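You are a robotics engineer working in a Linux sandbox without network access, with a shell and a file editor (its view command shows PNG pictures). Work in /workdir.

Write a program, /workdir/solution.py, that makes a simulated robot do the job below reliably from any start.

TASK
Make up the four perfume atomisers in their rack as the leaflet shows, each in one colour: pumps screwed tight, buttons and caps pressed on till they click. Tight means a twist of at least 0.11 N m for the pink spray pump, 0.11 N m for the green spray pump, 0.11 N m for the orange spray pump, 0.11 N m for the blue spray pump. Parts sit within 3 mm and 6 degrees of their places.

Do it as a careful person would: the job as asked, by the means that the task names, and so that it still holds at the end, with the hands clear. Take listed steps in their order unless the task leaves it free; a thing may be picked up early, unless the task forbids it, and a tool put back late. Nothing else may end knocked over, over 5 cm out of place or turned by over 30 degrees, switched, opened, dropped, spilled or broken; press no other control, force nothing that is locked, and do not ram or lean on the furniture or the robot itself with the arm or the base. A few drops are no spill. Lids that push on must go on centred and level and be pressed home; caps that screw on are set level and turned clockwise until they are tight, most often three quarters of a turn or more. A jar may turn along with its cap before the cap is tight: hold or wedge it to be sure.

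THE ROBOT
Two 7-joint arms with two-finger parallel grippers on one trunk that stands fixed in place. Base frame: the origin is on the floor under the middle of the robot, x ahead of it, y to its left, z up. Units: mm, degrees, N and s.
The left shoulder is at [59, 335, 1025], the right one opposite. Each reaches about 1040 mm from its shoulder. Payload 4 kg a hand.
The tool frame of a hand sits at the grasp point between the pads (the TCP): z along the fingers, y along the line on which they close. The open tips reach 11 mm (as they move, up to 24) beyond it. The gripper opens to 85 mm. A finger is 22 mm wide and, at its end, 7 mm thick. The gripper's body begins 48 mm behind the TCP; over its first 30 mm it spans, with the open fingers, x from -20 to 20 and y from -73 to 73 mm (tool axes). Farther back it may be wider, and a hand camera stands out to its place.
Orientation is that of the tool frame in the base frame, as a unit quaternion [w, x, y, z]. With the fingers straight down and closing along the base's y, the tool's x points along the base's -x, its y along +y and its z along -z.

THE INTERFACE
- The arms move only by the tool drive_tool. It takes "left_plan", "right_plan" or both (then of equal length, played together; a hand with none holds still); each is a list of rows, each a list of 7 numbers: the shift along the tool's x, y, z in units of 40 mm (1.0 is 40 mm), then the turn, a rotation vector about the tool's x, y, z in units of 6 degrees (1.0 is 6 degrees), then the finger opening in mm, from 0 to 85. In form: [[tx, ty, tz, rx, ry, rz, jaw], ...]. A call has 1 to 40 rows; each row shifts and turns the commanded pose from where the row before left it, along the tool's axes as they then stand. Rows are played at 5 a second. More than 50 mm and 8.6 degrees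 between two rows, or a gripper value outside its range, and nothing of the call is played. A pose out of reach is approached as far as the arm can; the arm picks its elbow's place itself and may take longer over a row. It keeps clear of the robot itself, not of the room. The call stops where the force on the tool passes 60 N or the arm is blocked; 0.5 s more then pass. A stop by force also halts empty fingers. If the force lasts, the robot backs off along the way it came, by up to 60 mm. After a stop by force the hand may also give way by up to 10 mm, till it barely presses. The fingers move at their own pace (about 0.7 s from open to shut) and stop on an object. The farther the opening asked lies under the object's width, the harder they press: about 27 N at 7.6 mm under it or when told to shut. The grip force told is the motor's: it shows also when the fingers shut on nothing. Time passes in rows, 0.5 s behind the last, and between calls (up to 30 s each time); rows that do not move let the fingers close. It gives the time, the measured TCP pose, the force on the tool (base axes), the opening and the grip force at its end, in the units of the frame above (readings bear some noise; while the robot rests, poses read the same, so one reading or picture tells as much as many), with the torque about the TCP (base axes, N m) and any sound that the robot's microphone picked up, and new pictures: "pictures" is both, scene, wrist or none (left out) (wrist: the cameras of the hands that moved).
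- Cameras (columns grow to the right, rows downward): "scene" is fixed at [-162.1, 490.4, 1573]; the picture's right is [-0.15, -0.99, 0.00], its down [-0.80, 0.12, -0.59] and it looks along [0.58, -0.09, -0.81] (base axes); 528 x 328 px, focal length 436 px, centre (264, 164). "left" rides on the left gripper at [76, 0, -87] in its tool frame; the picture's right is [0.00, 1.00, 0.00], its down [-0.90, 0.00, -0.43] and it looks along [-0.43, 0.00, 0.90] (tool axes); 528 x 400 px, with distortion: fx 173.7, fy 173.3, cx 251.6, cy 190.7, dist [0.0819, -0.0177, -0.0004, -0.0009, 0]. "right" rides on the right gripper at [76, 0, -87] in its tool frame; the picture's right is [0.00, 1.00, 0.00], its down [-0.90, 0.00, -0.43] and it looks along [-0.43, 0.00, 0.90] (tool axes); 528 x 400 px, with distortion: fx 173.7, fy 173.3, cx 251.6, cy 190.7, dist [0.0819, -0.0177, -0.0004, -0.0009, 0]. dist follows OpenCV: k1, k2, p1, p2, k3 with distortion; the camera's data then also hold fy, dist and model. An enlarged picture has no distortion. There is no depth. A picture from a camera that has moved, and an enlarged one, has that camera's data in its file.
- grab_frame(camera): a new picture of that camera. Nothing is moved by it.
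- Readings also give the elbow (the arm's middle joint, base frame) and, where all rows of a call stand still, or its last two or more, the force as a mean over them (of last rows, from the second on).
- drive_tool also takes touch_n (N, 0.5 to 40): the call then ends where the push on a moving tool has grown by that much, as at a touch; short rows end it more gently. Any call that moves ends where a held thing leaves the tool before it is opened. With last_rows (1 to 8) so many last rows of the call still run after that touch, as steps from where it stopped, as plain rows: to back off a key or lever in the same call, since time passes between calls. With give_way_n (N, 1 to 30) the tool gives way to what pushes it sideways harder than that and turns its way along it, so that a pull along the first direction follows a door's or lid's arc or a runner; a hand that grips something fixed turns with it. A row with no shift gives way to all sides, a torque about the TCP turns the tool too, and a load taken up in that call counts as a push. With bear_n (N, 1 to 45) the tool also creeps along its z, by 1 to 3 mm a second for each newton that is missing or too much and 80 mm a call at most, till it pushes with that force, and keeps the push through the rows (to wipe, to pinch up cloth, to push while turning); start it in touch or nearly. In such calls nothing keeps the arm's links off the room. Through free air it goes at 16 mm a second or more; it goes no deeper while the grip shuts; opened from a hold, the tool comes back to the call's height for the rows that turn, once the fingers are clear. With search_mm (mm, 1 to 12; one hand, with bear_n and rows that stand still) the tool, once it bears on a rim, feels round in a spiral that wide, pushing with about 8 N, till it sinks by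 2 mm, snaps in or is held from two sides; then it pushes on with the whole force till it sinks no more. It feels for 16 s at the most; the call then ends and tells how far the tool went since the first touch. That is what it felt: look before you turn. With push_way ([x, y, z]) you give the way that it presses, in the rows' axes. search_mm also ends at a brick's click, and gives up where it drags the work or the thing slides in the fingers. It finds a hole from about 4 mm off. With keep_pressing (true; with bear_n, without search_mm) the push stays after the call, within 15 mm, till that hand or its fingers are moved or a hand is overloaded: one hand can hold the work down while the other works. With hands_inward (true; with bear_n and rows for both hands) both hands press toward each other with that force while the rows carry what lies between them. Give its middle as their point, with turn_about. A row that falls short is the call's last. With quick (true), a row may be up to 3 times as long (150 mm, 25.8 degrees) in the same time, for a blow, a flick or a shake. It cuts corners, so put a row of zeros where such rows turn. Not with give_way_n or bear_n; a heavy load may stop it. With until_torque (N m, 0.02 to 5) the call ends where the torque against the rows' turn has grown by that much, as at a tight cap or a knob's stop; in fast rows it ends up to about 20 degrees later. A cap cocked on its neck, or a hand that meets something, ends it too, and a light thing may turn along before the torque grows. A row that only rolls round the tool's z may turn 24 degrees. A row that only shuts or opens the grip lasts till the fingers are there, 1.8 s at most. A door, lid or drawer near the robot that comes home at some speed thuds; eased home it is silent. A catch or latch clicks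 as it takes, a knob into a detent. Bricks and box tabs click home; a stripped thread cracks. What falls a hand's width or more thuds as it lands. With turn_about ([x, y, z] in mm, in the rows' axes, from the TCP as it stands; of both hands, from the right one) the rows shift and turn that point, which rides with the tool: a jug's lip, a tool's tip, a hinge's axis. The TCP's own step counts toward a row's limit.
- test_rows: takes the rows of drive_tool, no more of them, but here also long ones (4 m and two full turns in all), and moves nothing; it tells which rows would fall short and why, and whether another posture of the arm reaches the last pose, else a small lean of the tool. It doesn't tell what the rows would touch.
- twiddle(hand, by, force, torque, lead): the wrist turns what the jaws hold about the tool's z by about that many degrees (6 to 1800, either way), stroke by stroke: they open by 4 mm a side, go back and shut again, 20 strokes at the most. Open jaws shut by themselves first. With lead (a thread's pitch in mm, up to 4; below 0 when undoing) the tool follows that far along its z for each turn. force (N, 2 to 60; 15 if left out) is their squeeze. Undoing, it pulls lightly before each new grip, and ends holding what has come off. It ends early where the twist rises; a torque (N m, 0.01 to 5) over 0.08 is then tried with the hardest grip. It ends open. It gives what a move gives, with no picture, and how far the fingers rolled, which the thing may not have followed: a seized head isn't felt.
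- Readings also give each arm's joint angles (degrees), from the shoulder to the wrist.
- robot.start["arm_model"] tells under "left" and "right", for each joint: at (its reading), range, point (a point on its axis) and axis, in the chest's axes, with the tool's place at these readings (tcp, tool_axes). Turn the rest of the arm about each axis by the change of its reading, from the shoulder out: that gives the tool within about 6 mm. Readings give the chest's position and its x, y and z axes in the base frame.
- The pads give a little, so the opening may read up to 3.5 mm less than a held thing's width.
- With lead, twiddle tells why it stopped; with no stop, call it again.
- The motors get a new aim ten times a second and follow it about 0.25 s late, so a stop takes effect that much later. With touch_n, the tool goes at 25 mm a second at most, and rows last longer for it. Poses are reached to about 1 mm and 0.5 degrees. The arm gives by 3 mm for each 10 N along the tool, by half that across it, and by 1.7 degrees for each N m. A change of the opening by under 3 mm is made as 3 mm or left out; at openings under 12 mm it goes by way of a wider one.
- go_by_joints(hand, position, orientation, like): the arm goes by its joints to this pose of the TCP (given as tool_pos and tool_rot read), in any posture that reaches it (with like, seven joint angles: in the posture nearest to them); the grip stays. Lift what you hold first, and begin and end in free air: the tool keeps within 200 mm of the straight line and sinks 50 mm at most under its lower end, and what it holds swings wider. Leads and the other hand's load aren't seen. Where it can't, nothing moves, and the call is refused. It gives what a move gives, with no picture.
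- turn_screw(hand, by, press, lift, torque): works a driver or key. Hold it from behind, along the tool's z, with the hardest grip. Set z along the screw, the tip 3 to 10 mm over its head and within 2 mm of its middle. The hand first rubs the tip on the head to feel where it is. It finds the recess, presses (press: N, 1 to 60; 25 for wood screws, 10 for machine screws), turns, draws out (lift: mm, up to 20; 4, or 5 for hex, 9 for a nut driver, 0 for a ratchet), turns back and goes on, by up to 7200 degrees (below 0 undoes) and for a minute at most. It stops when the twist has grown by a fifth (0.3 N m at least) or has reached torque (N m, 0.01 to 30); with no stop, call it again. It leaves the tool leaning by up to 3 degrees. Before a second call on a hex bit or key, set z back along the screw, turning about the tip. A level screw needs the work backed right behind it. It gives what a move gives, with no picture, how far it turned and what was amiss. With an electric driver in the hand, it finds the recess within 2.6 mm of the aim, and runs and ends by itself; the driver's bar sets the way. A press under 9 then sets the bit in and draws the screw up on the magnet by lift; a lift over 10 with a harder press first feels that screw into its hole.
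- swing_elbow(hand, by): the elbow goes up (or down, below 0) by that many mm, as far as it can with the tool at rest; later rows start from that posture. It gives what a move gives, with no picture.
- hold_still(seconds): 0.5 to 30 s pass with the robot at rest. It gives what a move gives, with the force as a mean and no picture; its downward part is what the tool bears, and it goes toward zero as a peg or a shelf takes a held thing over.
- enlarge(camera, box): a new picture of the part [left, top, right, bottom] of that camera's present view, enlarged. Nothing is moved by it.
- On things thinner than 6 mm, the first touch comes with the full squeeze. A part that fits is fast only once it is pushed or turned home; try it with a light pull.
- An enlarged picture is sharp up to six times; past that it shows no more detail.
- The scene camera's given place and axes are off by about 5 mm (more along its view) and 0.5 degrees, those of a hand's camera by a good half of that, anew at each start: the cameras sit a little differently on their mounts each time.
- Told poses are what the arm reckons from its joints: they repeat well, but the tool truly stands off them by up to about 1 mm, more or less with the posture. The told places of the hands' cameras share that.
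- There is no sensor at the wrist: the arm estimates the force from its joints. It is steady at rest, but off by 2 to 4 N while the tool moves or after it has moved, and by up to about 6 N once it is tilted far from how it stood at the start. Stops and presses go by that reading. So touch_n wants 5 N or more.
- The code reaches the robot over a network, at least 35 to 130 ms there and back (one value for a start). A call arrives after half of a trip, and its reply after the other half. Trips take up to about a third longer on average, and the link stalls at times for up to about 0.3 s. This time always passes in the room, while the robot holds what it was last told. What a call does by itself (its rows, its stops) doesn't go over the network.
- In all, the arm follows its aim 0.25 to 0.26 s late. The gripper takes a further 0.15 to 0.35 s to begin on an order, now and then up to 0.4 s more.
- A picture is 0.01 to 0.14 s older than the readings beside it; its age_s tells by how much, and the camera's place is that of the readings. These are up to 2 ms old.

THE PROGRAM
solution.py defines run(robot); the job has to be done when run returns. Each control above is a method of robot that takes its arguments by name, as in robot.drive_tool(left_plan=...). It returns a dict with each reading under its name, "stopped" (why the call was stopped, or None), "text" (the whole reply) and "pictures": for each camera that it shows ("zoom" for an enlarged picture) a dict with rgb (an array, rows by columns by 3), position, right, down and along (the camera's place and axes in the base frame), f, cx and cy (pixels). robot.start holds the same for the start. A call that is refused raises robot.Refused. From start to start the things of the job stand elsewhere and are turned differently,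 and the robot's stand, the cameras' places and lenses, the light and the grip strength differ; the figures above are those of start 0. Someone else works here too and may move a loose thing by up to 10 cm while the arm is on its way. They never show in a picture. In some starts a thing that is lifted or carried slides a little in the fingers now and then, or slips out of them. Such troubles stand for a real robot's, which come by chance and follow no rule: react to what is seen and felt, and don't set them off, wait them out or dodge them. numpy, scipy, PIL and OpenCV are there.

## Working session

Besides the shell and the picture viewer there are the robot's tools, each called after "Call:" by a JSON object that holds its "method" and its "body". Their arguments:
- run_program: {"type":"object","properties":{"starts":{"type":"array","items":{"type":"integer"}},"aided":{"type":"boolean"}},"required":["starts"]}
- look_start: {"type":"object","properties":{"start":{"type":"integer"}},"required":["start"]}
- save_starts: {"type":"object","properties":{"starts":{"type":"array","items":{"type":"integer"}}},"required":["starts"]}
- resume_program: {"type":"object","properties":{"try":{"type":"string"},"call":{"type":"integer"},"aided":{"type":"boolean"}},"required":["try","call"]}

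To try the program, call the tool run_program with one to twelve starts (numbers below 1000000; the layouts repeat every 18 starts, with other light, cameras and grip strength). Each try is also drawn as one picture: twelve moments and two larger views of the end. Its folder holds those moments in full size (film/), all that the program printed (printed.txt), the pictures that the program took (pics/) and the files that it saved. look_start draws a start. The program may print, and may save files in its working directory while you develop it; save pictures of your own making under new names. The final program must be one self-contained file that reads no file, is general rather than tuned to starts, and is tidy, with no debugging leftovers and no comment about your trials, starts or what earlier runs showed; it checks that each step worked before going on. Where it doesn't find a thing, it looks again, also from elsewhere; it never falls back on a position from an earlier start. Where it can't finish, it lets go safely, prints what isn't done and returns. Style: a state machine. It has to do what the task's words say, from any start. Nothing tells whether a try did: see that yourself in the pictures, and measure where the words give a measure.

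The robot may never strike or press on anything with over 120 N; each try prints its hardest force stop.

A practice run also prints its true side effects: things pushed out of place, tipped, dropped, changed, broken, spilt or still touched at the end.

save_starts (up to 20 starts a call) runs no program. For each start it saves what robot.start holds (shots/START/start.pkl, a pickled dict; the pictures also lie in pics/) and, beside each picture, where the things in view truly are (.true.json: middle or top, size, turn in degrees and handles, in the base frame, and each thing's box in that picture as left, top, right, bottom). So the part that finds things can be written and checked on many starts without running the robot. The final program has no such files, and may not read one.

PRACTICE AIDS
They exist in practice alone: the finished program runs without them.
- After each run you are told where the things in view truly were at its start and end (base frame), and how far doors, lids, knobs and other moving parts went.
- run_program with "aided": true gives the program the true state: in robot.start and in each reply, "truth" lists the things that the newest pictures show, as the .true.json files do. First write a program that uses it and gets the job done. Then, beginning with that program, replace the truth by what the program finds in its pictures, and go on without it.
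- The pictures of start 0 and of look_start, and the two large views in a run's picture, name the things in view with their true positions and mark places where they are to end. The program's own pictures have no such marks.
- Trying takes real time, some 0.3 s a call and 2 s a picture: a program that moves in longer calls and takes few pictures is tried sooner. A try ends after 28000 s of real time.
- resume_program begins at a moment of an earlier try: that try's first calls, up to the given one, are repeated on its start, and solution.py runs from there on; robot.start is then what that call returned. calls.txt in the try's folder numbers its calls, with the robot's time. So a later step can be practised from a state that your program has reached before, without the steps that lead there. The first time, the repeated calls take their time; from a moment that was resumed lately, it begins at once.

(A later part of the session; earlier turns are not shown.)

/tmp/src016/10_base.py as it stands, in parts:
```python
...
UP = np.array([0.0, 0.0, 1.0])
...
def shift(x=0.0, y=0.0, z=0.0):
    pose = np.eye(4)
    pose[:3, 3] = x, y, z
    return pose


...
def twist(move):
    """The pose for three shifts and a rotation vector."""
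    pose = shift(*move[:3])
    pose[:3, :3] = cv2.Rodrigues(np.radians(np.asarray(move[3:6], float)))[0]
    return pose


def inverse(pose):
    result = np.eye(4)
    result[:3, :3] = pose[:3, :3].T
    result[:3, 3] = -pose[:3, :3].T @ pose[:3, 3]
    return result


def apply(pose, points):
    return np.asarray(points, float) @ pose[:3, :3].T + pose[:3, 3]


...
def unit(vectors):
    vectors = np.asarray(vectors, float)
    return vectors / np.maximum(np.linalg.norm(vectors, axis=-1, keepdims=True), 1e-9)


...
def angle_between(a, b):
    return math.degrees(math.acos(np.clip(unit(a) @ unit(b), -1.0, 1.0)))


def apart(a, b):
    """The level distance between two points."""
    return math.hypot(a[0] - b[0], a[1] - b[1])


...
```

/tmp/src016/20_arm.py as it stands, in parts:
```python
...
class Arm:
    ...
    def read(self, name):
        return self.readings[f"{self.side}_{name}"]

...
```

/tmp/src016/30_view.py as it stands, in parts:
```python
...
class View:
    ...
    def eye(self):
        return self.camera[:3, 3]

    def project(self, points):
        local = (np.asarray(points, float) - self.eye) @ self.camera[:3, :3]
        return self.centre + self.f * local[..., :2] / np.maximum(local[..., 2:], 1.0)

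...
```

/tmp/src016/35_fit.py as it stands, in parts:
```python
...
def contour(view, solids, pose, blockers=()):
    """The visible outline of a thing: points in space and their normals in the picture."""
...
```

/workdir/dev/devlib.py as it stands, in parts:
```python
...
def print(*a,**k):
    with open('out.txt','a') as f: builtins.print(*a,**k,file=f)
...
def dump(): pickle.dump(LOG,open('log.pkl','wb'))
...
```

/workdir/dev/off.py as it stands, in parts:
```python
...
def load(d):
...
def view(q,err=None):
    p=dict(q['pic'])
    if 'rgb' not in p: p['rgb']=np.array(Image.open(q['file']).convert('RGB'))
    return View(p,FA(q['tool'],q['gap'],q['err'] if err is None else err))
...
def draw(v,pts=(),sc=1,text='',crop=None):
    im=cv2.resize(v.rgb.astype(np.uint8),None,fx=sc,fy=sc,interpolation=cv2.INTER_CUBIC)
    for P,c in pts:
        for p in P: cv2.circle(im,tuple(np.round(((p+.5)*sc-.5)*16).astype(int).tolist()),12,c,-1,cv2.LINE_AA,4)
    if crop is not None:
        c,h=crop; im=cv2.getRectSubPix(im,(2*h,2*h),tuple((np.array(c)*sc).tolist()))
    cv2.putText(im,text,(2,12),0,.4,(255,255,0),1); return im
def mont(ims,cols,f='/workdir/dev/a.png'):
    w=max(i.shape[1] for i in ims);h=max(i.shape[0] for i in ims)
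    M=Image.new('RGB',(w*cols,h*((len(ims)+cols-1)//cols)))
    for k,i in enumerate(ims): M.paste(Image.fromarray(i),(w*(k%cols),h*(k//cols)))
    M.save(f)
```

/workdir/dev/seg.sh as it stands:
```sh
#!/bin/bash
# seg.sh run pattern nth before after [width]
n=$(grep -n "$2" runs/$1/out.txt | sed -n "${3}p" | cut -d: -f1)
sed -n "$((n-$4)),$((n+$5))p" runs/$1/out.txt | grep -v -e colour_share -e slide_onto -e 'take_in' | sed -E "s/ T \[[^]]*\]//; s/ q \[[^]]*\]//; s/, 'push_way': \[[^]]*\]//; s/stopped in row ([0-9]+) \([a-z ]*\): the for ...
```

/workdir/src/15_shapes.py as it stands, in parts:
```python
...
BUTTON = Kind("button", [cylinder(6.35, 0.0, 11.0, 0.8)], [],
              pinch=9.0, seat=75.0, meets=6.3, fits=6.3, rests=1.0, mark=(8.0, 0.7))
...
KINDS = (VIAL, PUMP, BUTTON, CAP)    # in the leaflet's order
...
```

```bash
cd /workdir; dev/seg.sh 018_start33 "== insert orange button" 1 5 22 230; echo; dev/seg.sh 018_start29 "== insert green button" 1 5 20 230; echo;  dev/seg.sh 018_start34 "== insert pink button" 1 5 20 230
```

```text
 #604 drive l n1 t=1171.3 p [600.6 352.2 802. ] e [ 0.05 -0.34 1.34] F [-1.4 0.8 0.2] g 29.6 0.2 
 #605 drive l n5 t=1172.9 p [600.6 352.2 785. ] e [ 0.1 -0.33 1.17] F [-1.6 -0.3 0.4] g 29.6 0.1 {'touch_n': 9.0} 
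 #606 drive l n1 t=1174.2 p [600.5 352.3 785.1] e [-0. -0.23 1.27] F [-1.7 -0.4 0.7] g 12.8 23.1 
 #607 drive l n3 t=1175.4 p [599.7 351.8 805.5] e [-0.76 -0.73 1.68] F [-1.1 -0.1 -0.2] g 12.8 23.4 
== insert orange button t=1175.4
 #608 drive l n17 t=1179.5 p [697.8 12.8 906.7] e [-0.21 -0.14 0.34] F [-1.2 -0.9 0.2] g 12.8 23.5 
 #609 pic107 insert_orange_button
 [seen_in_hand<check_hold] change [-2.71 -0.2 3.74] rot[-0. -0. 0.] mid[700. 9.25 879.61] 
 [check_hold<insert] held[-7.11 -0.2 32.07] TRUE ([700.0, 8.0, 885.0], -90.0, 0) 
 #610 pic108 insert_orange_button
 [locate_stack<sight_pocket] sup 0.92 n2 top817.3 d[ 0.26 -0.82 0. ] r[ 0. -0. -0.09] 
 [sight_pocket<insert] d[ 0.26 -0.82 0. ] 
 #611 drive l n8 t=1182.3 p [721.5 -27.8 887.1] e [0.04 0.1 0.21] F [ 0. -0.8 -0.1] g 12.8 23.7 
 #612 drive l n1 t=1183.2 p [721.4 -28.2 885.5] e [-0.04 -0.13 0.15] F [-0.1 -0.6 0.1] g 12.8 23.5 
 #613 drive l n1 t=1184.0 p [721.5 -28.1 884.1] e [-0.07 -0.2 0.27] F [-0.4 -0.2 0.3] g 12.8 24.4 
 #614 drive l n5 t=1185.6 p [721.4 -28.4 876.3] e [-0.16 -0.53 1.74] F [-0.9 -1.4 2.9] g 12.8 23.9 {'touch_n': 6.0} 
 [feed<insert] True TRUE [([723.0, -32.0, 814.0], -82.0, 0), ([724.0, -33.0, 855.0], -90.0, 0)] 
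== press orange button t=1185.6
 #615 drive l n8 t=1187.9 p [722.7 -30.4 872.4] e [ 1.14 -2.53 -2.16] F [-2.1 -2.5 11.4] g 12.8 23.7 {'bear_n': 14.0} 
 #616 drive l n8 t=1190.1 p [723.5 -30.1 866.7] e [ 0.8 0.3 -5.7] F [-3.8 0.2 20.9] g 12.8 24.3 {'bear_n': 22.0} 
 #617 drive l n8 t=1192.4 p [723.8 -30.4 866.5] e [ 0.3 -0.3 -0.2] F [-6.6 1.4 29.7] g 12.8 24.1 {'bear_n': 30.0} 
 #618 drive l n8 t=1194.6 p [724.3 -30.6 866.5] e [ 0.5 -0.2 0. ] F [-8.8 2.9 36.1] g 12.8 23.8 {'bear_n': 36.0} 
 #619 drive l n1 t=1196.7 p [723.8 -29.8 866.7] e [-0.5 0.8 0.2] F [-0.9 -0.4 0.1] g 28.8 0.1 
 #620 drive l n3 t=1197.9 p [721.4 -28.2 867.2] e [ -2.87 2.38 -34.32] F [-0.1 -1.3 -1.3] g 28.8 0.1 
 #621 hold_ l n0 t=1199.1 p [721.4 -28.1 867.3] e [ -2.87 2.48 -34.22] F [-0.2 -1.4 -1.2] g 28.8 0.0 {'seconds': 0.5} 
 #622 drive l n2 t=1200.1 p [725. -31. 901.5] e [ 0.68 -0.4 -0. ] F [-0.7 -1.4 -2.6] g 28.8 0.1 
== check orange button t=1200.1

 #560 drive r n1 t=1056.8 p [ 591.4 -247.4 801.6] e [ 0.49 -0.68 0.75] F [ 0.5 0.6 -1.3] g 28.8 0.0 
 #561 drive r n5 t=1058.4 p [ 591.3 -247.5 784.8] e [ 0.44 -0.77 0.78] F [-0.6 -0.3 -1.7] g 28.8 0.1 {'touch_n': 9.0} 
 #562 drive r n1 t=1059.8 p [ 591.2 -247.6 784.7] e [ 0.34 -0.87 0.68] F [-0.2 -0.4 -2. ] g 12.7 43.8 
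 #563 drive r n3 t=1061.0 p [ 591.4 -247.2 805.3] e [ 0.58 -0.46 1.29] F [ 0.1 0. -2.4] g 12.7 43.4 
== insert green button t=1061.0
 #564 drive r n13 t=1064.2 p [675.6 -30.9 905.9] e [ 0.51 -0.01 -0.07] F [ 0.3 -0.6 -1. ] g 12.7 44.1 
 #565 pic99 insert_green_button
 [seen_in_hand<check_hold] change [-1.29 0.33 3.35] rot[-0.01 8.86 0.03] mid[679.99 -30.2 880.2 ] 
 [check_hold<insert] held[-5.67 0.33 31.06] TRUE ([682.0, -30.0, 885.0], -90.0, 0) 
 #566 pic100 insert_green_button
 [locate_stack<sight_pocket] sup 0.86 n2 top817.5 d[ 0.42 -1.31 0. ] r[-0. -0. -0.] 
 [sight_pocket<insert] d[ 0.42 -1.31 0. ] 
 #567 drive r n8 t=1066.8 p [724.2 -19.5 885.9] e [ 0.49 -0.44 -0.13] F [-1.4 -0.3 -1. ] g 12.7 44.0 
 #568 drive r n1 t=1067.5 p [723. -19.1 885. ] e [-0.08 -0.4 0.49] F [-0.6 0.2 -0.3] g 12.7 43.8 
 #569 drive r n1 t=1069.0 p [723.6 -19.2 883.4] e [-0.14 -0.36 0.41] F [-1. 0.1 -0.6] g 12.7 43.8 
 #570 drive r n5 t=1070.6 p [724.4 -19.1 875.8] e [ 0.67 -0.26 2.08] F [-1.5 0.2 2.5] g 12.7 43.9 {'touch_n': 6.0} 
 [feed<insert] True TRUE [([725.0, -19.0, 814.0], -64.0, 0), ([727.0, -18.0, 854.0], -90.0, 9)] 
== press green button t=1070.6
 #571 drive r n8 t=1072.8 p [725.4 -18.2 875.7] e [1.67 0.64 1.98] F [-2.5 -0.3 13.7] g 12.7 43.9 {'bear_n': 14.0} 
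 #572 drive r n8 t=1075.0 p [727.8 -17.5 867.3] e [ 2.4 0.7 -8.4] F [-2.5 -1.5 18.9] g 12.7 43.6 {'bear_n': 22.0} 
 #573 drive r n8 t=1077.1 p [728.4 -17.2 866.5] e [ 0.6 0.3 -0.8] F [-5. -2. 29.8] g 12.7 44.2 {'bear_n': 30.0} 
 #574 drive r n8 t=1079.3 p [728.7 -16.8 866.3] e [ 0.3 0.4 -0.2] F [-8. -3.5 36.7] g 12.7 43.9 {'bear_n': 36.0} 
 #575 drive r n1 t=1081.5 p [729.1 -16.7 866.8] e [0.4 0.1 0.5] F [-1.3 0. -1.6] g 29.5 0.0 
 #576 drive r n3 t=1082.8 p [724.7 -19.1 865.8] e [ -4.03 -2.31 -35.5 ] F [-0.4 0.5 -2.6] g 29.5 0.1 
 #577 hold_ r n0 t=1083.9 p [724.6 -19.1 865.6] e [ -4.13 -2.31 -35.7 ] F [-0.3 0.6 -2.5] g 29.5 0.1 {'seconds': 0.5} 

 #494 drive r n1 t=944.9 p [555.2 82.5 799.4] e [-0.55 -0.4 -0.84] F [ 0.1 -0.4 1.4] g 29.6 0.0 
 #495 drive r n5 t=946.5 p [555.7 82.6 783.2] e [-0.04 -0.31 -0.11] F [-0.1 0.5 2.2] g 29.6 0.0 {'touch_n': 9.0} 
 #496 drive r n1 t=947.9 p [555.6 82.7 783.7] e [-0.14 -0.21 0.39] F [-0.4 -0.9 3.1] g 12.8 40.2 
 #497 drive r n3 t=949.3 p [556.5 82.9 803.6] e [ 0.78 -0.04 0.3 ] F [-0.3 -1.3 -0.7] g 12.8 39.7 
== insert pink button t=949.3
 #498 drive r n22 t=954.3 p [697.5 -48.4 905. ] e [ 0.32 -1.12 -0.03] F [ 0. -0.7 -0.8] g 12.8 39.9 
 #499 pic83 insert_pink_button
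 [seen_in_hand<check_hold] change [-1.39 0.5 4.68] rot[-0. 14.98 0.03] mid[700.15 -44.98 878.26] 
 [check_hold<insert] held[-5.65 0.5 32.07] TRUE ([701.0, -43.0, 884.0], -90.0, 0) 
 #500 pic84 insert_pink_button
 [locate_stack<sight_pocket] sup 0.74 n2 top816.8 d[ 2. -2.31 0. ] r[-0. 0. -0.02] 
 [sight_pocket<insert] d[ 2. -2.31 0. ] 
 #501 drive r n8 t=956.4 p [722.1 -6.5 909.9] e [-3.2 -3.23 23.66] F [-0.9 -0.6 0.4] g 12.8 39.1 ['right hand out of reach, approached as far as the arm can: row 4 (row 4: joint 4 at its end (1 is at the shoulder); short by 4.0 mm
 #502 hold_ r n0 t=957.5 p [722.5 -6.8 909.8] e [-2.8 -3.53 23.56] F [-1. -0.7 0.5] g 12.8 39.9 {'seconds': 0.5} 
 #503 drive r n1 t=958.6 p [723.5 -3.9 885.4] e [-1.89 -0.65 -0.85] F [-0.1 -1.8 0.7] g 12.8 39.9 
 #504 drive r n1 t=959.4 p [723.4 -3.9 885.4] e [-3.61 -1.25 0.63] F [ 0.2 -1.7 0.7] g 12.8 39.8 ['right hand out of reach, approached as far as the arm can: row 1 (row 1: joint 4 at its end (1 is at the shoulder); short by 4.0 mm
 #505 drive r n1 t=960.2 p [724.4 -3.2 884.3] e [-4.28 -1.25 1.01] F [-0.2 -1.5 0.2] g 12.8 39.9 
 #506 drive r n5 t=961.8 p [725.4 -2.6 875.4] e [-3.29 -0.66 1.45] F [-0.8 -0.8 2.2] g 12.8 40.0 {'touch_n': 6.0} 
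 [feed<insert] True TRUE [([725.0, -5.0, 814.0], -64.0, 0), ([727.0, -2.0, 854.0], -89.0, 15)] 
== press pink button t=961.8
 #507 drive r n8 t=964.0 p [725.9 -2.5 875.3] e [-2.79 -0.56 1.35] F [-2.6 -0.3 14.5] g 12.8 39.9 {'bear_n': 14.0} 
 #508 drive r n8 t=966.1 p [727.3 -0.8 867.9] e [ 1.4 1.7 -7.4] F [-2.1 1. 20.7] g 12.8 39.8 {'bear_n': 22.0} 
 #509 drive r n8 t=968.3 p [727.8 0.1 865.5] e [ 0.5 0.9 -2.4] F [-3.7 0.6 30.3] g 12.8 40.0 {'bear_n': 30.0} 
 #510 drive r n8 t=970.5 p [727.7 0.1 865.4] e [-0.1 0. -0.1] F [-4.2 0.2 35.7] g 12.8 40.1 {'bear_n': 36.0} 
 #511 drive r n1 t=972.8 p [726.9 0.5 865.4] e [-0.8 0.4 0. ] F [-0.8 -0.4 0.9] g 29.6 0.1 
```

```bash
cd /workdir; cat > dev/held_ds.py <<'E'
# dataset of in-hand pictures: expected hold, found hold, truth
exec(open('/workdir/dev/off.py').read())
D=[]
KN={k.name:k for k in KINDS}
for d in sorted(sum([glob.glob(p) for p in sys.argv[1:]],[])):
    d=os.path.basename(d); L=load(d); lines=open(f'runs/{d}/out.txt').read().splitlines()
    for i,l in enumerate(lines):
        if '[seen_in_hand' not in l: continue
        m=re.search(r'pic(\d+) (\w+)_(\w+)_(\w+)$',lines[i-1]); q=L[int(m[1])-1]
        V=lambda k,l: np.array(re.search(k+r' ?\[([^\]]*)\]',l)[1].split(),float)
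        change,rot,mid=V('change',l),V('rot',l),V('mid',l); held=V('held',lines[i+1])
        tr=eval(lines[i+1].split('TRUE ')[1]); kind=KN[m[4]]
        # found pose in the base frame: axis from held origin and middle
        o=apply(q['tool'],held); ax=unit(mid-o)
        y=q['tool'][:3,1]; x=unit(np.cross(y,ax)); P=shift(*o); P[:3,:3]=np.array([x,np.cross(ax,x),ax]).T
        H=inverse(q['tool'])@P
        H0=np.eye(4); H0[:3,:3]=twist([0,0,0,*-rot])[:3,:3]@H[:3,:3]; H0[:3,3]=held-change
        D.append(dict(d=d,i=q['i'],q=q,state=m[2],colour=m[3],kind=kind.name,H0=H0,H=H,true=tr))
pickle.dump(D,open('/tmp/held.pkl','wb')); print(len(D))
E
python3 dev/held_ds.py 'runs/016_*' 'runs/018_*'; cat > dev/held_show.py <<'E'
exec(open('/workdir/dev/off.py').read())
D=pickle.load(open('/tmp/held.pkl','rb')); KN={k.name:k for k in KINDS}
ims=[]
for e in D:
    k=KN[e['kind']]; T=e['q']['tool']
    m0=apply(T@e['H0'],[0,0,k.height/2]); m=apply(T@e['H'],[0,0,k.height/2]); t=np.array(e['true'][0])
    tilt0=angle_between((T@e['H0'])[:3,2],UP); tilt=angle_between((T@e['H'])[:3,2],UP)
    odd=abs(m[2]-m0[2])>1 or abs(tilt-tilt0)>2 or abs(t[2]-m0[2])>2.5 or abs(e['true'][2]-tilt0)>3.5 or apart(m,m0)>2
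    if odd: print(e['d'],e['i'],e['state'],e['colour'],e['kind'],'found-exp',(m-m0).round(1),'true-exp',(t-m0).round(1),'tilt exp/found/true %.0f %.0f %d'%(tilt0,tilt,e['true'][2]))
    if k is BUTTON and (odd or e['i']%7==0):
        v=view(e['q'])
        pts=[(v.project(contour(v,k.shown,T@H)[0]),c) for H,c in((e['H0'],(255,255,0)),(e['H'],(255,0,0)))]
        ims.append(draw(v,pts,1,'%s %d'%(e['d'][2:3]+'.'+e['d'][9:],e['i']),(v.project(m0),130)))
mont(ims[:28],7)
E
python3 dev/held_show.py
```

```text
371
016_start10 43 insert pink pump found-exp [-0.9 -0.5  0. ] true-exp [  0.2  -0.6 -14. ] tilt exp/found/true 0 0 0
016_start10 50 insert green pump found-exp [-0.5 -0.5  0. ] true-exp [  1.3  -0.8 -14.5] tilt exp/found/true 0 0 0
016_start10 57 insert orange pump found-exp [-1.4  0.6  0. ] true-exp [ -0.2   0.5 -14.2] tilt exp/found/true 0 0 0
016_start10 64 insert blue pump found-exp [ 0.  -0.1  0. ] true-exp [  1.    0.1 -14.7] tilt exp/found/true 0 0 1
016_start10 93 insert orange button found-exp [ 1.5 -1.7  0. ] true-exp [ 2.3 -2.   1.4] tilt exp/found/true 1 1 1
016_start10 109 insert pink cap found-exp [-0.2 -0.2  0. ] true-exp [ 1.4 -0.   2.6] tilt exp/found/true 1 1 1
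016_start11 16 insert pink vial found-exp [ 0.6 -0.3 -7.2] true-exp [ 1.4  0.  -3.3] tilt exp/found/true 0 0 2
016_start11 23 insert green vial found-exp [-0.1 -0.3 -2.1] true-exp [ 0.9 -0.2  1. ] tilt exp/found/true 0 0 0
016_start11 48 insert pink pump found-exp [-0.6 -0.  -0. ] true-exp [ -0.5  -0.2 -15.4] tilt exp/found/true 0 0 0
016_start11 55 insert green pump found-exp [0.1 0.1 0. ] true-exp [ -0.   -0.1 -15.3] tilt exp/found/true 0 0 0
016_start11 62 insert orange pump found-exp [ 0.3 -0.2  0. ] true-exp [  0.5  -0.2 -15. ] tilt exp/found/true 0 0 0
016_start11 69 insert blue pump found-exp [ 0.3 -0.  -0. ] true-exp [  0.2   0.5 -15.8] tilt exp/found/true 0 0 0
016_start12 18 set_down pink vial found-exp [0.3 0.5 4. ] true-exp [0.7 1.3 7.2] tilt exp/found/true 90 90 78
016_start12 22 set_down pink vial found-exp [-0.2  0.3  1.7] true-exp [1.  0.9 1.5] tilt exp/found/true 0 0 0
016_start12 36 set_down green vial found-exp [ 0.1  0.4 -2.3] true-exp [ 0.7  0.5 -0.5] tilt exp/found/true 0 0 0
016_start12 62 insert pink pump found-exp [ 0.5 -0.2 -0. ] true-exp [  0.7   0.2 -15.2] tilt exp/found/true 0 0 0
016_start12 69 insert green pump found-exp [ 0.7  0.4 -0. ] true-exp [  0.6   0.4 -15.1] tilt exp/found/true 0 0 0
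016_start12 76 insert orange pump found-exp [ 0.3 -0.1  0. ] true-exp [  0.   -0.4 -16.3] tilt exp/found/true 0 0 0
016_start12 83 insert blue pump found-exp [-0.3 -0.1  0. ] true-exp [  0.2  -0.1 -14.9] tilt exp/found/true 0 0 0
016_start12 126 insert pink cap found-exp [0.4 0.1 3.6] true-exp [-0.  -0.2  2.1] tilt exp/found/true 0 0 3
016_start17 38 set_down blue vial found-exp [ 0.4 -1.3  1.2] true-exp [-0.4 -0.4  1.4] tilt exp/found/true 90 90 90
016_start17 54 insert pink pump found-exp [ 0.3 -0.7  0. ] true-exp [  0.4  -0.1 -14.6] tilt exp/found/true 0 0 1
016_start17 61 insert green pump found-exp [ 0.3 -0.6  0. ] true-exp [  0.5   0.6 -15.3] tilt exp/found/true 0 0 0
016_start17 68 insert orange pump found-exp [ 0.2 -0.9  0. ] true-exp [  0.6   0.3 -14.8] tilt exp/found/true 0 0 0
016_start17 75 insert blue pump found-exp [ 0.2 -0.3  0. ] true-exp [  1.    0.5 -15. ] tilt exp/found/true 0 0 0
016_start4 35 insert orange vial found-exp [-0.5 -0.1 -1.9] true-exp [ 0.2  0.6 -0.4] tilt exp/found/true 0 0 0
016_start4 42 insert blue vial found-exp [-0.8 -0.1 -2.2] true-exp [-0.2  1.1 -0.2] tilt exp/found/true 0 0 0
016_start4 48 insert pink pump found-exp [-0.2  0.4 -0. ] true-exp [  0.4   1.  -16.5] tilt exp/found/true 0 0 0
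016_start4 55 insert green pump found-exp [-0.2  0.1  0. ] true-exp [  0.5   0.9 -15.4] tilt exp/found/true 0 0 0
016_start4 62 insert orange pump found-exp [-1.  -0.3  0.3] true-exp [  0.8   1.5 -13.9] tilt exp/found/true 0 3 3
016_start4 69 insert blue pump found-exp [0.1 0.6 0. ] true-exp [  0.4   0.6 -15.6] tilt exp/found/true 0 0 0
016_start4 78 insert pink button found-exp [0.9 0.2 1.7] true-exp [1.  0.3 1.2] tilt exp/found/true 0 0 2
016_start4 94 insert orange button found-exp [ 0.2  0.4 -4.7] true-exp [ 0.1 -0.5 -0.3] tilt exp/found/true 0 0 0
016_start6 37 insert orange vial found-exp [-0.6  0.7 -2.6] true-exp [ 0.1 -1.5  1.1] tilt exp/found/true 0 0 0
016_start6 50 insert pink pump found-exp [-0.4  0.7  0. ] true-exp [  0.2  -1.5 -14.7] tilt exp/found/true 0 0 0
016_start6 57 insert green pump found-exp [-0.2  0.8  0. ] true-exp [  0.9  -1.3 -14.4] tilt exp/found/true 0 0 0
016_start6 64 insert orange pump found-exp [0.3 0.6 0. ] true-exp [  0.5  -1.9 -14.3] tilt exp/found/true 0 0 0
016_start6 71 insert blue pump found-exp [-0.2  0.6  0. ] true-exp [ -0.2  -0.6 -14.2] tilt exp/found/true 0 0 0
016_start6 90 insert green button found-exp [-0.3 -1.1  0. ] true-exp [-0.1 -1.7  2.6] tilt exp/found/true 0 0 2
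016_start6 97 insert orange button found-exp [-2.1  0.2  0. ] true-exp [-0.7 -0.2  1.1] tilt exp/found/true 0 0 0
016_start7 31 insert orange vial found-exp [-0.1  0.2 -5.7] true-exp [ 0.6  0.3 -2.9] tilt exp/found/true 0 0 1
016_start7 44 insert pink pump found-exp [ 0.1  0.8 -0. ] true-exp [  0.1   0.  -14.3] tilt exp/found/true 0 0 1
016_start7 51 insert green pump found-exp [ 0.2  0.4 -0. ] true-exp [ -0.2  -0.4 -15. ] tilt exp/found/true 0 0 0
016_start7 58 insert orange pump found-exp [ 0.6  0.2 -0. ] true-exp [ -0.3   0.6 -14.8] tilt exp/found/true 0 0 1
016_start7 65 insert blue pump found-exp [0.2 0.1 0. ] true-exp [  0.1   0.6 -15.3] tilt exp/found/true 0 0 1
016_start8 50 insert pink pump found-exp [ 0.1 -0.  -0. ] true-exp [ -0.7  -0.3 -14.6] tilt exp/found/true 0 0 0
016_start8 57 insert green pump found-exp [ 1.2  0.7 -0. ] true-exp [  1.2   0.2 -15.2] tilt exp/found/true 0 0 0
016_start8 64 insert orange pump found-exp [-0.4 -0.  -0. ] true-exp [ -0.8  -0.2 -14.6] tilt exp/found/true 0 0 0
016_start8 71 insert blue pump found-exp [ 0.4 -0.1 -0. ] true-exp [ -0.3   0.3 -15.4] tilt exp/found/true 0 0 0
016_start8 89 insert green button found-exp [ 0.8 -0.2  2. ] true-exp [-0.8 -0.5  1.4] tilt exp/found/true 0 0 0
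016_start8 96 set_down orange button found-exp [-0.8  1.  -0. ] true-exp [-2.2  1.4  2.9] tilt exp/found/true 15 15 15
018_start18 22 insert green vial found-exp [-0.1  0.1 -1.9] true-exp [0.7 1.  0.3] tilt exp/found/true 0 0 0
018_start18 32 insert orange vial found-exp [-0.3 -0.6 -1.8] true-exp [ 0.5 -0.4  0.3] tilt exp/found/true 0 0 0
018_start18 46 insert pink pump found-exp [-0.4 -0.1  0. ] true-exp [ -0.9  -0.7 -15.5] tilt exp/found/true 0 0 1
018_start18 53 insert green pump found-exp [-0.3 -0.3  0. ] true-exp [ -0.4  -0.4 -15.2] tilt exp/found/true 0 0 1
018_start18 60 insert orange pump found-exp [-0.2 -0.1  0. ] true-exp [  0.3  -0.7 -15.5] tilt exp/found/true 0 0 0
018_start18 67 insert blue pump found-exp [-0.4 -0.2  0. ] true-exp [  0.   -0.7 -14.9] tilt exp/found/true 0 0 1
018_start19 24 recover green vial found-exp [ -0.4   2.3 -18.5] true-exp [ -0.3   1.8 -19.5] tilt exp/found/true 0 0 1
018_start19 44 set_down blue vial found-exp [-0.5  2.  -0. ] true-exp [-0.4  1.1  1.5] tilt exp/found/true 0 0 1
018_start19 56 insert pink pump found-exp [-0.1 -0.3 -0. ] true-exp [  0.9  -0.8 -14.4] tilt exp/found/true 0 0 0
018_start19 63 insert green pump found-exp [-1.1 -0.6  0. ] true-exp [  0.9   0.1 -13.3] tilt exp/found/true 0 0 1
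018_start19 70 insert orange pump found-exp [-0.2 -0.4  0. ] true-exp [  0.7  -0.8 -14. ] tilt exp/found/true 0 0 0
018_start19 77 insert blue pump found-exp [ 0.1 -0.1 -0. ] true-exp [  0.5  -0.7 -14.7] tilt exp/found/true 0 0 1
018_start20 17 insert pink vial found-exp [-0.3  0.1 -4.8] true-exp [ 0.8 -1.2 -2.3] tilt exp/found/true 0 0 0
018_start20 24 insert green vial found-exp [-0.4 -0.  -1.5] true-exp [ 0.  -1.1  1. ] tilt exp/found/true 0 0 0
018_start20 39 insert orange vial found-exp [ 0.9 -0.3 -2.1] true-exp [ 0.8 -0.5  0. ] tilt exp/found/true 0 0 0
018_start20 59 insert pink pump found-exp [-0.3  0.2 -0. ] true-exp [ -0.2  -0.3 -14.5] tilt exp/found/true 0 0 0
018_start20 66 insert green pump found-exp [-0.4  0.6 -0. ] true-exp [ -0.1   0.5 -15.5] tilt exp/found/true 0 0 0
018_start20 73 insert orange pump found-exp [0.  0.3 0. ] true-exp [  0.7   0.  -14.8] tilt exp/found/true 0 0 0
018_start20 80 insert blue pump found-exp [-0.2 -0.1 -0. ] true-exp [ -0.4  -0.1 -14.9] tilt exp/found/true 0 0 0
018_start20 97 insert green button found-exp [ 0.8 -0.3 -1.1] true-exp [ 0.8 -1.   0.8] tilt exp/found/true 0 0 0
018_start21 28 set_down green vial found-exp [-1.1 -0.1 -0. ] true-exp [-1.8  0.7  3.4] tilt exp/found/true 15 15 15
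018_start21 34 insert green vial found-exp [-0.4 -1.4 -4. ] true-exp [1.  0.3 0.1] tilt exp/found/true 0 0 1
018_start21 42 insert orange vial found-exp [-0.  -1.2 -0. ] true-exp [ 1.1 -0.7  3. ] tilt exp/found/true 0 0 0
018_start21 49 insert blue vial found-exp [ 0.1 -0.6 -0. ] true-exp [1.1 0.9 2.9] tilt exp/found/true 0 0 0
018_start21 55 insert pink pump found-exp [ 1.  -0.2 -0. ] true-exp [  1.1   0.7 -13.3] tilt exp/found/true 0 0 0
018_start21 62 insert green pump found-exp [ 0.1 -0.6 -0. ] true-exp [  1.2   1.  -13. ] tilt exp/found/true 0 0 1
018_start21 69 insert orange pump found-exp [ 0.6 -0.4  0. ] true-exp [  2.1   0.5 -13.2] tilt exp/found/true 0 0 0
018_start21 76 insert blue pump found-exp [ 0.8 -0.6 -0. ] true-exp [  2.   -0.2 -12.9] tilt exp/found/true 0 0 1
018_start21 86 insert pink button found-exp [ 0.3 -0.2  0. ] true-exp [1.  0.8 2.6] tilt exp/found/true 0 0 0
018_start21 94 insert green button found-exp [ 0.4 -0.5 -0. ] true-exp [1.6 0.7 2.7] tilt exp/found/true 0 0 0
018_start21 108 insert blue button found-exp [-0.8  0.2 -2.8] true-exp [-0.6 -1.7  2.3] tilt exp/found/true 0 0 0
018_start21 121 set_down pink cap found-exp [-2.7 -1.8  1.7] true-exp [-3.8 -0.5  3.5] tilt exp/found/true 0 0 1
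018_start21 125 insert pink cap found-exp [-0.1 -0.8  0. ] true-exp [0.6 0.6 3.2] tilt exp/found/true 0 0 0
018_start21 131 insert green cap found-exp [-0.1 -0.4  0. ] true-exp [0.8 0.8 3.2] tilt exp/found/true 0 0 0
018_start21 137 insert orange cap found-exp [ 0.1 -1.  -0. ] true-exp [ 1.  -0.1  2.5] tilt exp/found/true 0 0 0
018_start21 143 insert blue cap found-exp [ 0.5 -0.5  0. ] true-exp [2.1 0.5 3. ] tilt exp/found/true 0 0 0
018_start23 32 insert orange vial found-exp [-0.8  0.2 -2.3] true-exp [-0.3  0.4 -0.1] tilt exp/found/true 0 0 0
018_start23 39 insert blue vial found-exp [-0.8 -0.3 -1.6] true-exp [-0.6 -0.8 -0.2] tilt exp/found/true 0 0 0
018_start23 45 insert pink pump found-exp [ 0.5 -0.  -0. ] true-exp [ -0.4  -1.  -16. ] tilt exp/found/true 0 0 1
018_start23 52 insert green pump found-exp [ 0.5 -0.2 -0. ] true-exp [ -0.4  -0.3 -15.9] tilt exp/found/true 0 0 0
018_start23 59 insert orange pump found-exp [-0.2 -0.1 -0. ] true-exp [ -0.3  -0.4 -15.7] tilt exp/found/true 0 0 0
018_start23 66 insert blue pump found-exp [ 0.1 -0.  -0. ] true-exp [  0.   -0.1 -15.5] tilt exp/found/true 0 0 0
018_start27 42 insert pink pump found-exp [0.2 0.4 0. ] true-exp [  1.    0.5 -14. ] tilt exp/found/true 0 0 0
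018_start27 49 insert green pump found-exp [0.7 0.2 0. ] true-exp [  1.5   0.1 -14.4] tilt exp/found/true 0 0 0
018_start27 56 insert orange pump found-exp [0.3 0.6 0. ] true-exp [  1.1   0.3 -14.4] tilt exp/found/true 0 0 0
018_start27 63 insert blue pump found-exp [ 0.5  0.3 -0. ] true-exp [  1.4   0.4 -14.7] tilt exp/found/true 0 0 0
018_start27 95 set_down orange button found-exp [ 0.6  0.3 -2.2] true-exp [ 3.2 -0.8 -0.3] tilt exp/found/true 15 15 15
018_start29 47 insert pink pump found-exp [-0.5 -0.9  0. ] true-exp [ -0.4  -0.4 -15.3] tilt exp/found/true 0 0 0
018_start29 54 insert green pump found-exp [-1.1 -0.6 -0. ] true-exp [ -0.1  -1.  -14.9] tilt exp/found/true 0 0 2
018_start29 61 insert orange pump found-exp [ 0.2 -0.1  0. ] true-exp [  0.8   0.4 -15.1] tilt exp/found/true 0 0 0
018_start29 68 insert blue pump found-exp [-0.1 -0.3  0. ] true-exp [  0.8   0.1 -15.2] tilt exp/found/true 0 0 0
018_start29 77 set_down pink button found-exp [ 0.6 -2.2  0.7] true-exp [ 0.9 -0.4  0.4] tilt exp/found/true 0 0 0
018_start29 99 insert green button found-exp [-0.8 -0.6 -3.7] true-exp [ 1.2 -0.4  1.1] tilt exp/found/true 0 9 0
018_start29 131 set_down green button found-exp [  0.1  -2.5 -10. ] true-exp [-0.1  0.2  1.4] tilt exp/found/true 90 90 90
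018_start29 135 set_down green button found-exp [-0.9 -1.6  1.4] true-exp [-1.7 -1.9  3.9] tilt exp/found/true 15 15 166
018_start29 139 set_down green button found-exp [ 0.9 -0.8  0. ] true-exp [-0.5  0.3  2.6] tilt exp/found/true 105 105 105
018_start29 143 set_down green button found-exp [-0.9 -1.5  0. ] true-exp [-1.7 -2.3  3. ] tilt exp/found/true 15 15 14
018_start31 49 insert blue vial found-exp [-0.5  0.9 -0.7] true-exp [0.  0.2 0.2] tilt exp/found/true 0 2 0
018_start31 55 insert pink pump found-exp [ 0.2 -0.5  0. ] true-exp [  0.3  -0.5 -15.4] tilt exp/found/true 0 0 0
018_start31 62 insert green pump found-exp [-0.2 -0.5 -0. ] true-exp [  0.4  -0.3 -15.3] tilt exp/found/true 0 0 0
018_start31 69 insert orange pump found-exp [ 0.1 -0.3  0. ] true-exp [  0.4  -0.2 -15.9] tilt exp/found/true 0 0 0
018_start31 76 insert blue pump found-exp [-0.2 -0.6 -0. ] true-exp [ -0.1  -0.9 -15.4] tilt exp/found/true 0 0 0
018_start31 109 set_down orange button found-exp [-3.6 -0.8 -0. ] true-exp [-3.2 -1.1  1.7] tilt exp/found/true 15 15 15
018_start32 47 insert pink pump found-exp [ 0.5  0.1 -0. ] true-exp [ -0.2   0.2 -16.1] tilt exp/found/true 0 0 0
018_start32 54 insert green pump found-exp [ 0.4 -0.   0. ] true-exp [ -0.1   0.4 -16. ] tilt exp/found/true 0 0 0
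018_start32 61 insert orange pump found-exp [0.1 0.2 0. ] true-exp [ -0.2   0.4 -15.6] tilt exp/found/true 0 0 0
018_start32 68 insert blue pump found-exp [-0.3  0.2 -0. ] true-exp [ -0.7   0.4 -16. ] tilt exp/found/true 0 0 0
018_start32 84 insert green button found-exp [-0.2  0.6 -7.3] true-exp [0.3 0.1 0.7] tilt exp/found/true 0 0 0
018_start33 54 insert blue vial found-exp [-1.7 -0.4 -3.4] true-exp [ 0.2  0.2 -1.3] tilt exp/found/true 0 1 0
018_start33 60 insert pink pump found-exp [-0.5  0.3 -0. ] true-exp [  1.    0.3 -15.3] tilt exp/found/true 0 0 0
018_start33 67 insert green pump found-exp [-0.8  0.6 -0. ] true-exp [  1.1  -0.5 -15.1] tilt exp/found/true 0 0 1
018_start33 74 insert orange pump found-exp [-0.7  0.5 -0. ] true-exp [  0.9  -0.6 -15. ] tilt exp/found/true 0 0 1
018_start33 81 insert blue pump found-exp [-0.9  0.4 -0. ] true-exp [  0.8   0.5 -14. ] tilt exp/found/true 0 0 0
018_start33 107 insert orange button found-exp [-0.5  1.2 -4.4] true-exp [-0.5 -0.   0.9] tilt exp/found/true 0 0 0
018_start33 135 set_down orange cap found-exp [-2.1  0.2 -0. ] true-exp [-0.9  1.2  0.1] tilt exp/found/true 90 90 90
018_start34 16 insert pink vial found-exp [-0.4 -0.6  1.6] true-exp [-0.4  0.3  1.5] tilt exp/found/true 0 0 1
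018_start34 52 insert pink pump found-exp [ 0.4 -0.7  0. ] true-exp [  1.2   0.3 -13.7] tilt exp/found/true 0 0 0
018_start34 59 insert green pump found-exp [ 0.1 -0.4 -0. ] true-exp [  1.2   0.2 -14. ] tilt exp/found/true 0 0 0
018_start34 66 insert orange pump found-exp [ 0.2 -0.3  0. ] true-exp [  0.7  -0.3 -14.3] tilt exp/found/true 0 0 0
018_start34 73 insert blue pump found-exp [ 0.3 -0.  -0. ] true-exp [  1.5  -0.2 -14.5] tilt exp/found/true 0 0 0
018_start34 83 insert pink button found-exp [-0.1 -1.2 -5.1] true-exp [0.7 0.8 0.7] tilt exp/found/true 0 15 0
018_start34 97 set_down pink button found-exp [-1.7  0.3 -4.4] true-exp [-3.9  2.7  2.1] tilt exp/found/true 15 15 14
018_start34 103 insert pink button found-exp [ 0.5 -0.3  2.6] true-exp [0.1 0.1 1.4] tilt exp/found/true 0 0 0
018_start35 57 insert pink pump found-exp [-0.2 -0.1  0. ] true-exp [  0.1  -0.7 -15.4] tilt exp/found/true 0 0 1
018_start35 64 insert green pump found-exp [ 0.2  0.3 -0. ] true-exp [  0.4  -1.  -15.6] tilt exp/found/true 1 1 0
018_start35 71 insert orange pump found-exp [ 0.   0.2 -0. ] true-exp [  0.2  -0.7 -15.8] tilt exp/found/true 0 0 0
018_start35 78 insert blue pump found-exp [-0.2  0.2 -0. ] true-exp [ -0.4  -1.3 -15.3] tilt exp/found/true 0 0 1
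018_start35 105 insert orange button found-exp [-1.1 -1.6  1.8] true-exp [-1.3 -1.1  1.4] tilt exp/found/true 0 0 0
```

View /workdir/dev/a.png

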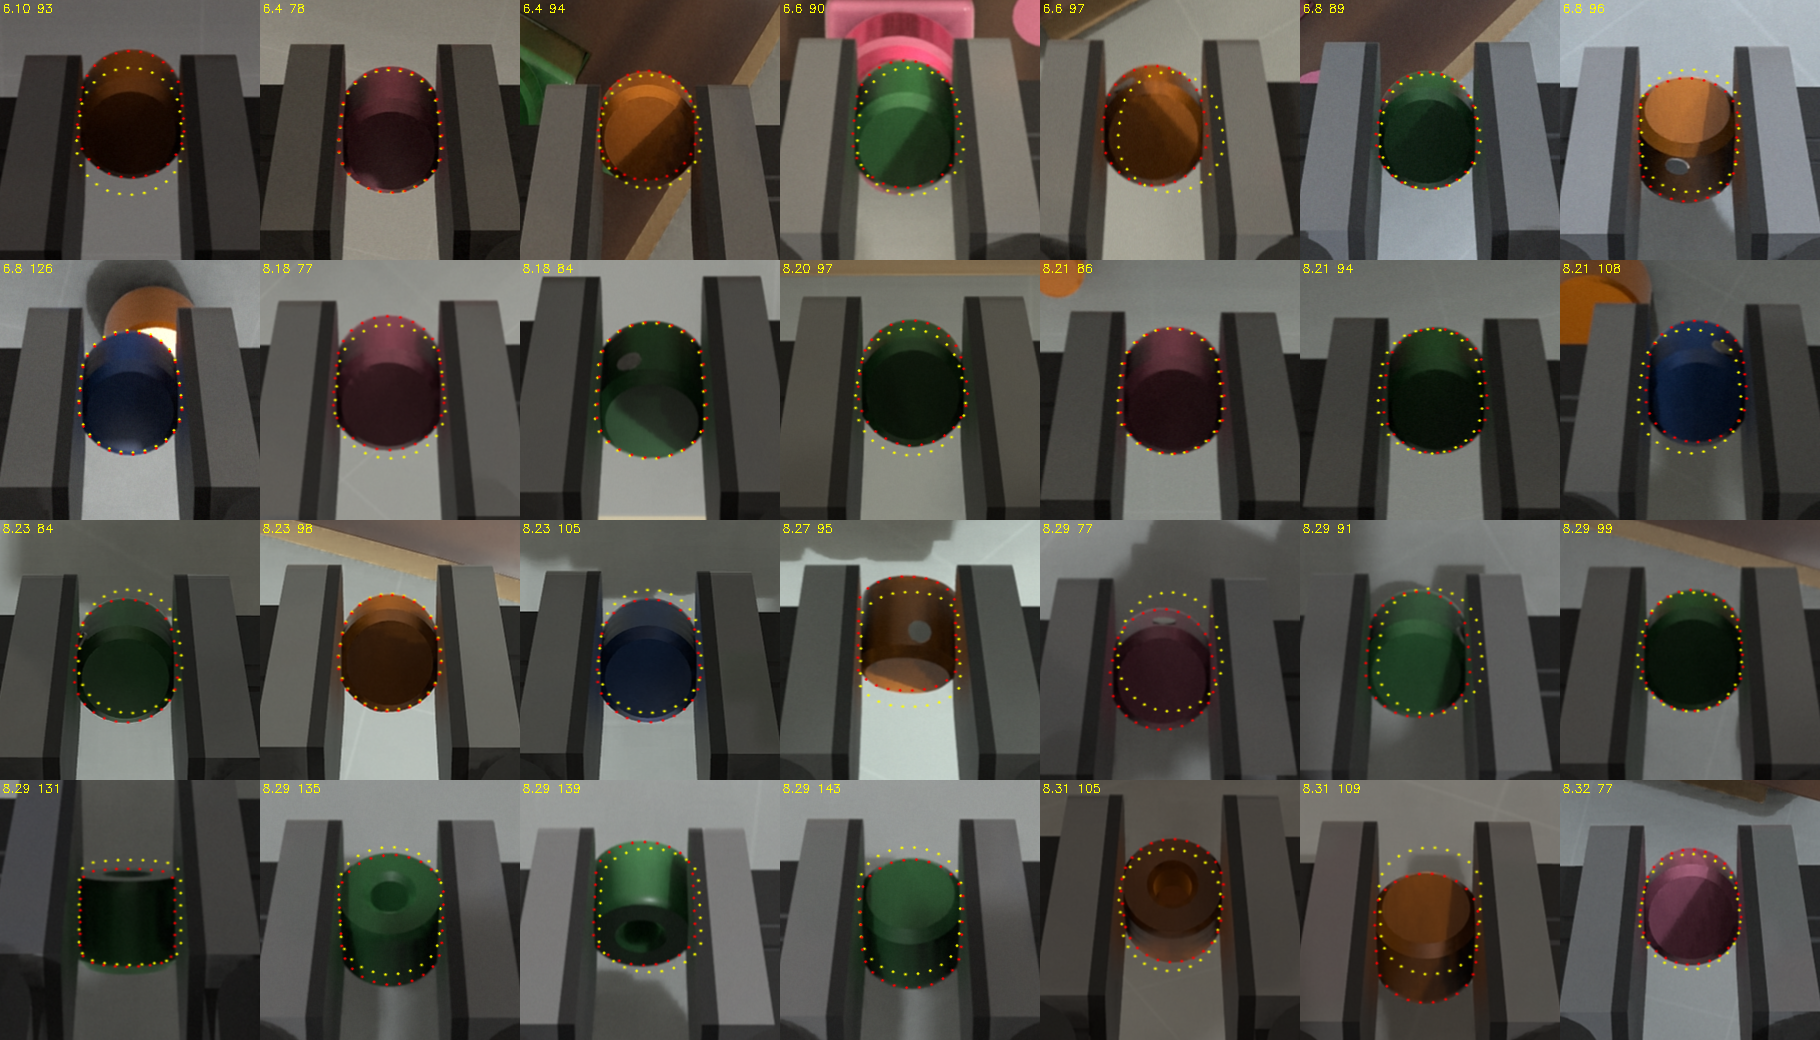

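```bash
cd /workdir; dev/seg.sh 018_start27 "== pick pink button" 1 1 13 200; dev/seg.sh 018_start18 "== pick blue button" 1 1 13 200;  dev/seg.sh 018_start18 "== face green button" 1 0 22 200; grep -n "== pick pink button" -A8 runs/018_start27/out.txt | grep -o ' q \[[^]]*\]'; cat dev/showlog.py | head -30
```

```text
 -> pink button mid[393.95 569.36 761.95] st0 yaw-132 top139 sc0.80 d4.9 faced=True TRUE ([395.0, 570.0, 763.0], -132.0, 0)
== pick pink button t=858.2
 [plan<pick] left pick[33. 10.] put[120. 10.] final=True open29 cost4 goal[478.29 544.17 841.45] held[-1.9 0. 26.8] cpu0.9
 #464 drive l n11 t=863.0 p [392.8 568.2 799.7] e [ 1.18 0.28 -0.35] F [ 0.8 -0.8 1.5] g 29.1 0.0 
 #465 pic72 pick_pink_button
 [settle<found_again] sup 0.67 pink button mid[394.11 569.54 761.95] st0 yaw-132 top-96 sc0.80 d4.9 faced=True TRUE ([395.0, 570.0, 763.0], -132.0, 0) 
 #466 drive l n1 t=864.0 p [392.7 568.4 800. ] e [0.9 0.36 0.01] F [ 0.8 -0.8 1.5] g 29.1 0.1 
 #467 drive l n5 t=865.5 p [392.9 569.4 783.4] e [1.08 1.35 0.26] F [-0.2 1.2 2. ] g 29.1 0.2 {'touch_n': 9.0} 
 #468 drive l n1 t=866.7 p [393.2 569.7 783.7] e [1.38 1.65 0.56] F [1.6 1.4 6. ] g 12.9 33.6 
 #469 drive l n3 t=867.8 p [392.3 568.8 802.3] e [ 0.46 0.73 -0.84] F [2.5 0.1 0.9] g 12.9 33.8 
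== insert pink button t=867.8
 #470 drive l n18 t=872.1 p [502.1 504.8 904.5] e [ 1.03 0.17 -0.49] F [-0.6 -0.6 0.9] g 12.9 33.5 
 #471 pic73 insert_pink_button
 -> blue button mid[337.92 678.11 763.04] st0 yaw0 top39 sc1.00 d5.2 faced=True TRUE ([337.0, 678.0, 763.0], 0.0, 0)
== pick blue button t=1106.0
 [plan<pick] left pick[60. 10.] put[15. 10.] final=True open29 cost2 goal[580.58 443.92 842.54] held[-1.9 -0. 26.8] 
 #566 drive l n12 t=1109.8 p [336.4 675.5 801.4] e [-0.19 -0.23 0.27] F [0.9 1.2 0.2] g 29.7 0.1 
 #567 pic100 pick_blue_button
 [settle<found_again] sup 0.97 blue button mid[337.59 677.66 763.04] st0 yaw0 top23 sc1.00 d5.2 faced=True TRUE ([337.0, 678.0, 763.0], 0.0, 0) 
 #568 drive l n1 t=1110.8 p [336.3 675.5 801.5] e [0.1 0.25 0.38] F [0.7 1.1 0.4] g 29.7 0.1 
 #569 drive l n5 t=1112.4 p [336. 674.8 784.8] e [-0.21 -0.47 0.53] F [0.7 0.1 0.5] g 29.7 0.0 {'touch_n': 9.0} 
 #570 drive l n1 t=1113.8 p [336.2 674.9 784.9] e [-0.01 -0.37 0.63] F [0.7 0.1 0.6] g 12.9 27.4 
 #571 drive l n3 t=1115.0 p [336.1 675. 805. ] e [-0.13 -0.3 0.72] F [ 0.3 1.1 -0.9] g 12.9 27.5 
== insert blue button t=1115.0
 #572 drive l n18 t=1119.3 p [534.2 431.8 906.6] e [0.03 0.4 0.37] F [-0.3 -0.6 0.5] g 12.9 27.7 
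 #573 pic101 insert_blue_button
== face green button t=1004.3
 #506 drive l n10 t=1008.1 p [525.6 430.2 855.7] e [ 0.98 0.51 -0.52] F [ 2. -1.7 2. ] g 85.1 0.2 
 #507 pic82 face_green_button
 [settle<found_again] sup 0.90 green button mid[475.93 452.63 763.04] st0 yaw-0 top-71 sc1.00 d5.2 faced=False TRUE ([476.0, 453.0, 763.0], -22.0, 0) 
 [fit<fit_nozzle] sup 0.45 d[-0.42 0.39 0.5 ] r[ 0. -0. 5.23] 
 [fit_nozzle<find_mark] 134.6 -> 134.56348841071593 
 [find_mark<find_front] 134.56348841071593 of 30 str 0.8545501232147217 
 -> green button mid[476.26 453.01 763.04] st0 yaw135 top13 sc1.00 d5.2 faced=True TRUE ([476.0, 453.0, 763.0], -22.0, 0)
== pick green button t=1008.1
 [plan<pick] left pick[225. 0.] put[45. -0.] final=True open29 cost26 goal[489.89 534.25 842.54] held[-5. 0. 25.98] cpu3.1
 #508 drive l n33 t=1019.0 p [473.3 449.7 799.6] e [ 0.59 0.15 -0.72] F [0.2 0.7 1.6] g 29.2 0.1 
 #509 pic83 pick_green_button
 [settle<found_again] sup 0.87 green button mid[477.51 453.41 763.04] st0 yaw135 top57 sc1.00 d5.2 faced=True TRUE ([476.0, 453.0, 763.0], -22.0, 0) 
 #510 drive l n1 t=1020.0 p [474.5 449.9 799.9] e [ 0.58 0.01 -0.42] F [-0.4 0. 1. ] g 29.2 0.1 
 #511 drive l n5 t=1021.6 p [474.4 450.1 783.4] e [ 0.48 0.21 -0.12] F [-0.2 -0.7 1.5] g 29.2 0.0 {'touch_n': 9.0} 
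 #512 drive l n1 t=1023.0 p [474.3 450.1 783.3] e [ 0.38 0.21 -0.22] F [-0.2 -0.7 1.5] g 12.9 27.9 
 #513 drive l n3 t=1024.2 p [474.2 450.6 803.3] e [ 0.28 0.71 -0.22] F [ 0.4 -1.1 0.1] g 12.9 28.0 
== insert green button t=1024.2
 #514 drive l n30 t=1030.9 p [462.4 506. 904.6] e [ 1.07 0.36 -0.02] F [0. 1.1 0.5] g 12.9 27.8 
 q [-41  31  -6 122   8  17  -4]
 q [-41  31  -6 122   8  17  -4]
 q [-40  34  -5 123   9  14  -5]
import sys,pickle,re,os,cv2
from PIL import Image, ImageDraw
out,cols=sys.argv[1],int(sys.argv[2]); ims=[]
sc=float(os.environ.get('SC',1))
import glob
def load(d):
    L=pickle.load(open(f'runs/{d}/log.pkl','rb')); fs=sorted(glob.glob(f'runs/{d}/pics/*_zoom.png'),key=lambda f:int(os.path.basename(f).split('_')[0]))
    for i,q in enumerate(L):
        q['i']=i+1; q['file']=fs[len(fs)-len(L)+i] if len(fs)>=len(L) else None
    return L
for a in sys.argv[3:]:
    d,pat=a.split(':')
    for q in load(d):
        m=re.fullmatch(r'(\d+)-(\d+)',pat)
        if (m and int(m[1])<=q['i']<=int(m[2])) or str(q['i']) in pat.split(',') or re.fullmatch(pat,q['tag']):
            i=Image.open(q['file']).convert('RGB'); i=i.resize((int(i.width*sc),int(i.height*sc)),Image.LANCZOS); ImageDraw.Draw(i).text((2,2),f"{d[-7:]} {q['i']} {q['tag']}",fill=(255,255,0)); ims.append(i)
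w=max(i.width for i in ims);h=max(i.height for i in ims)
M=Image.new('RGB',(w*cols,h*((len(ims)+cols-1)//cols)))
for k,i in enumerate(ims): M.paste(i,(w*(k%cols),h*(k//cols)))
M.save(out)
```

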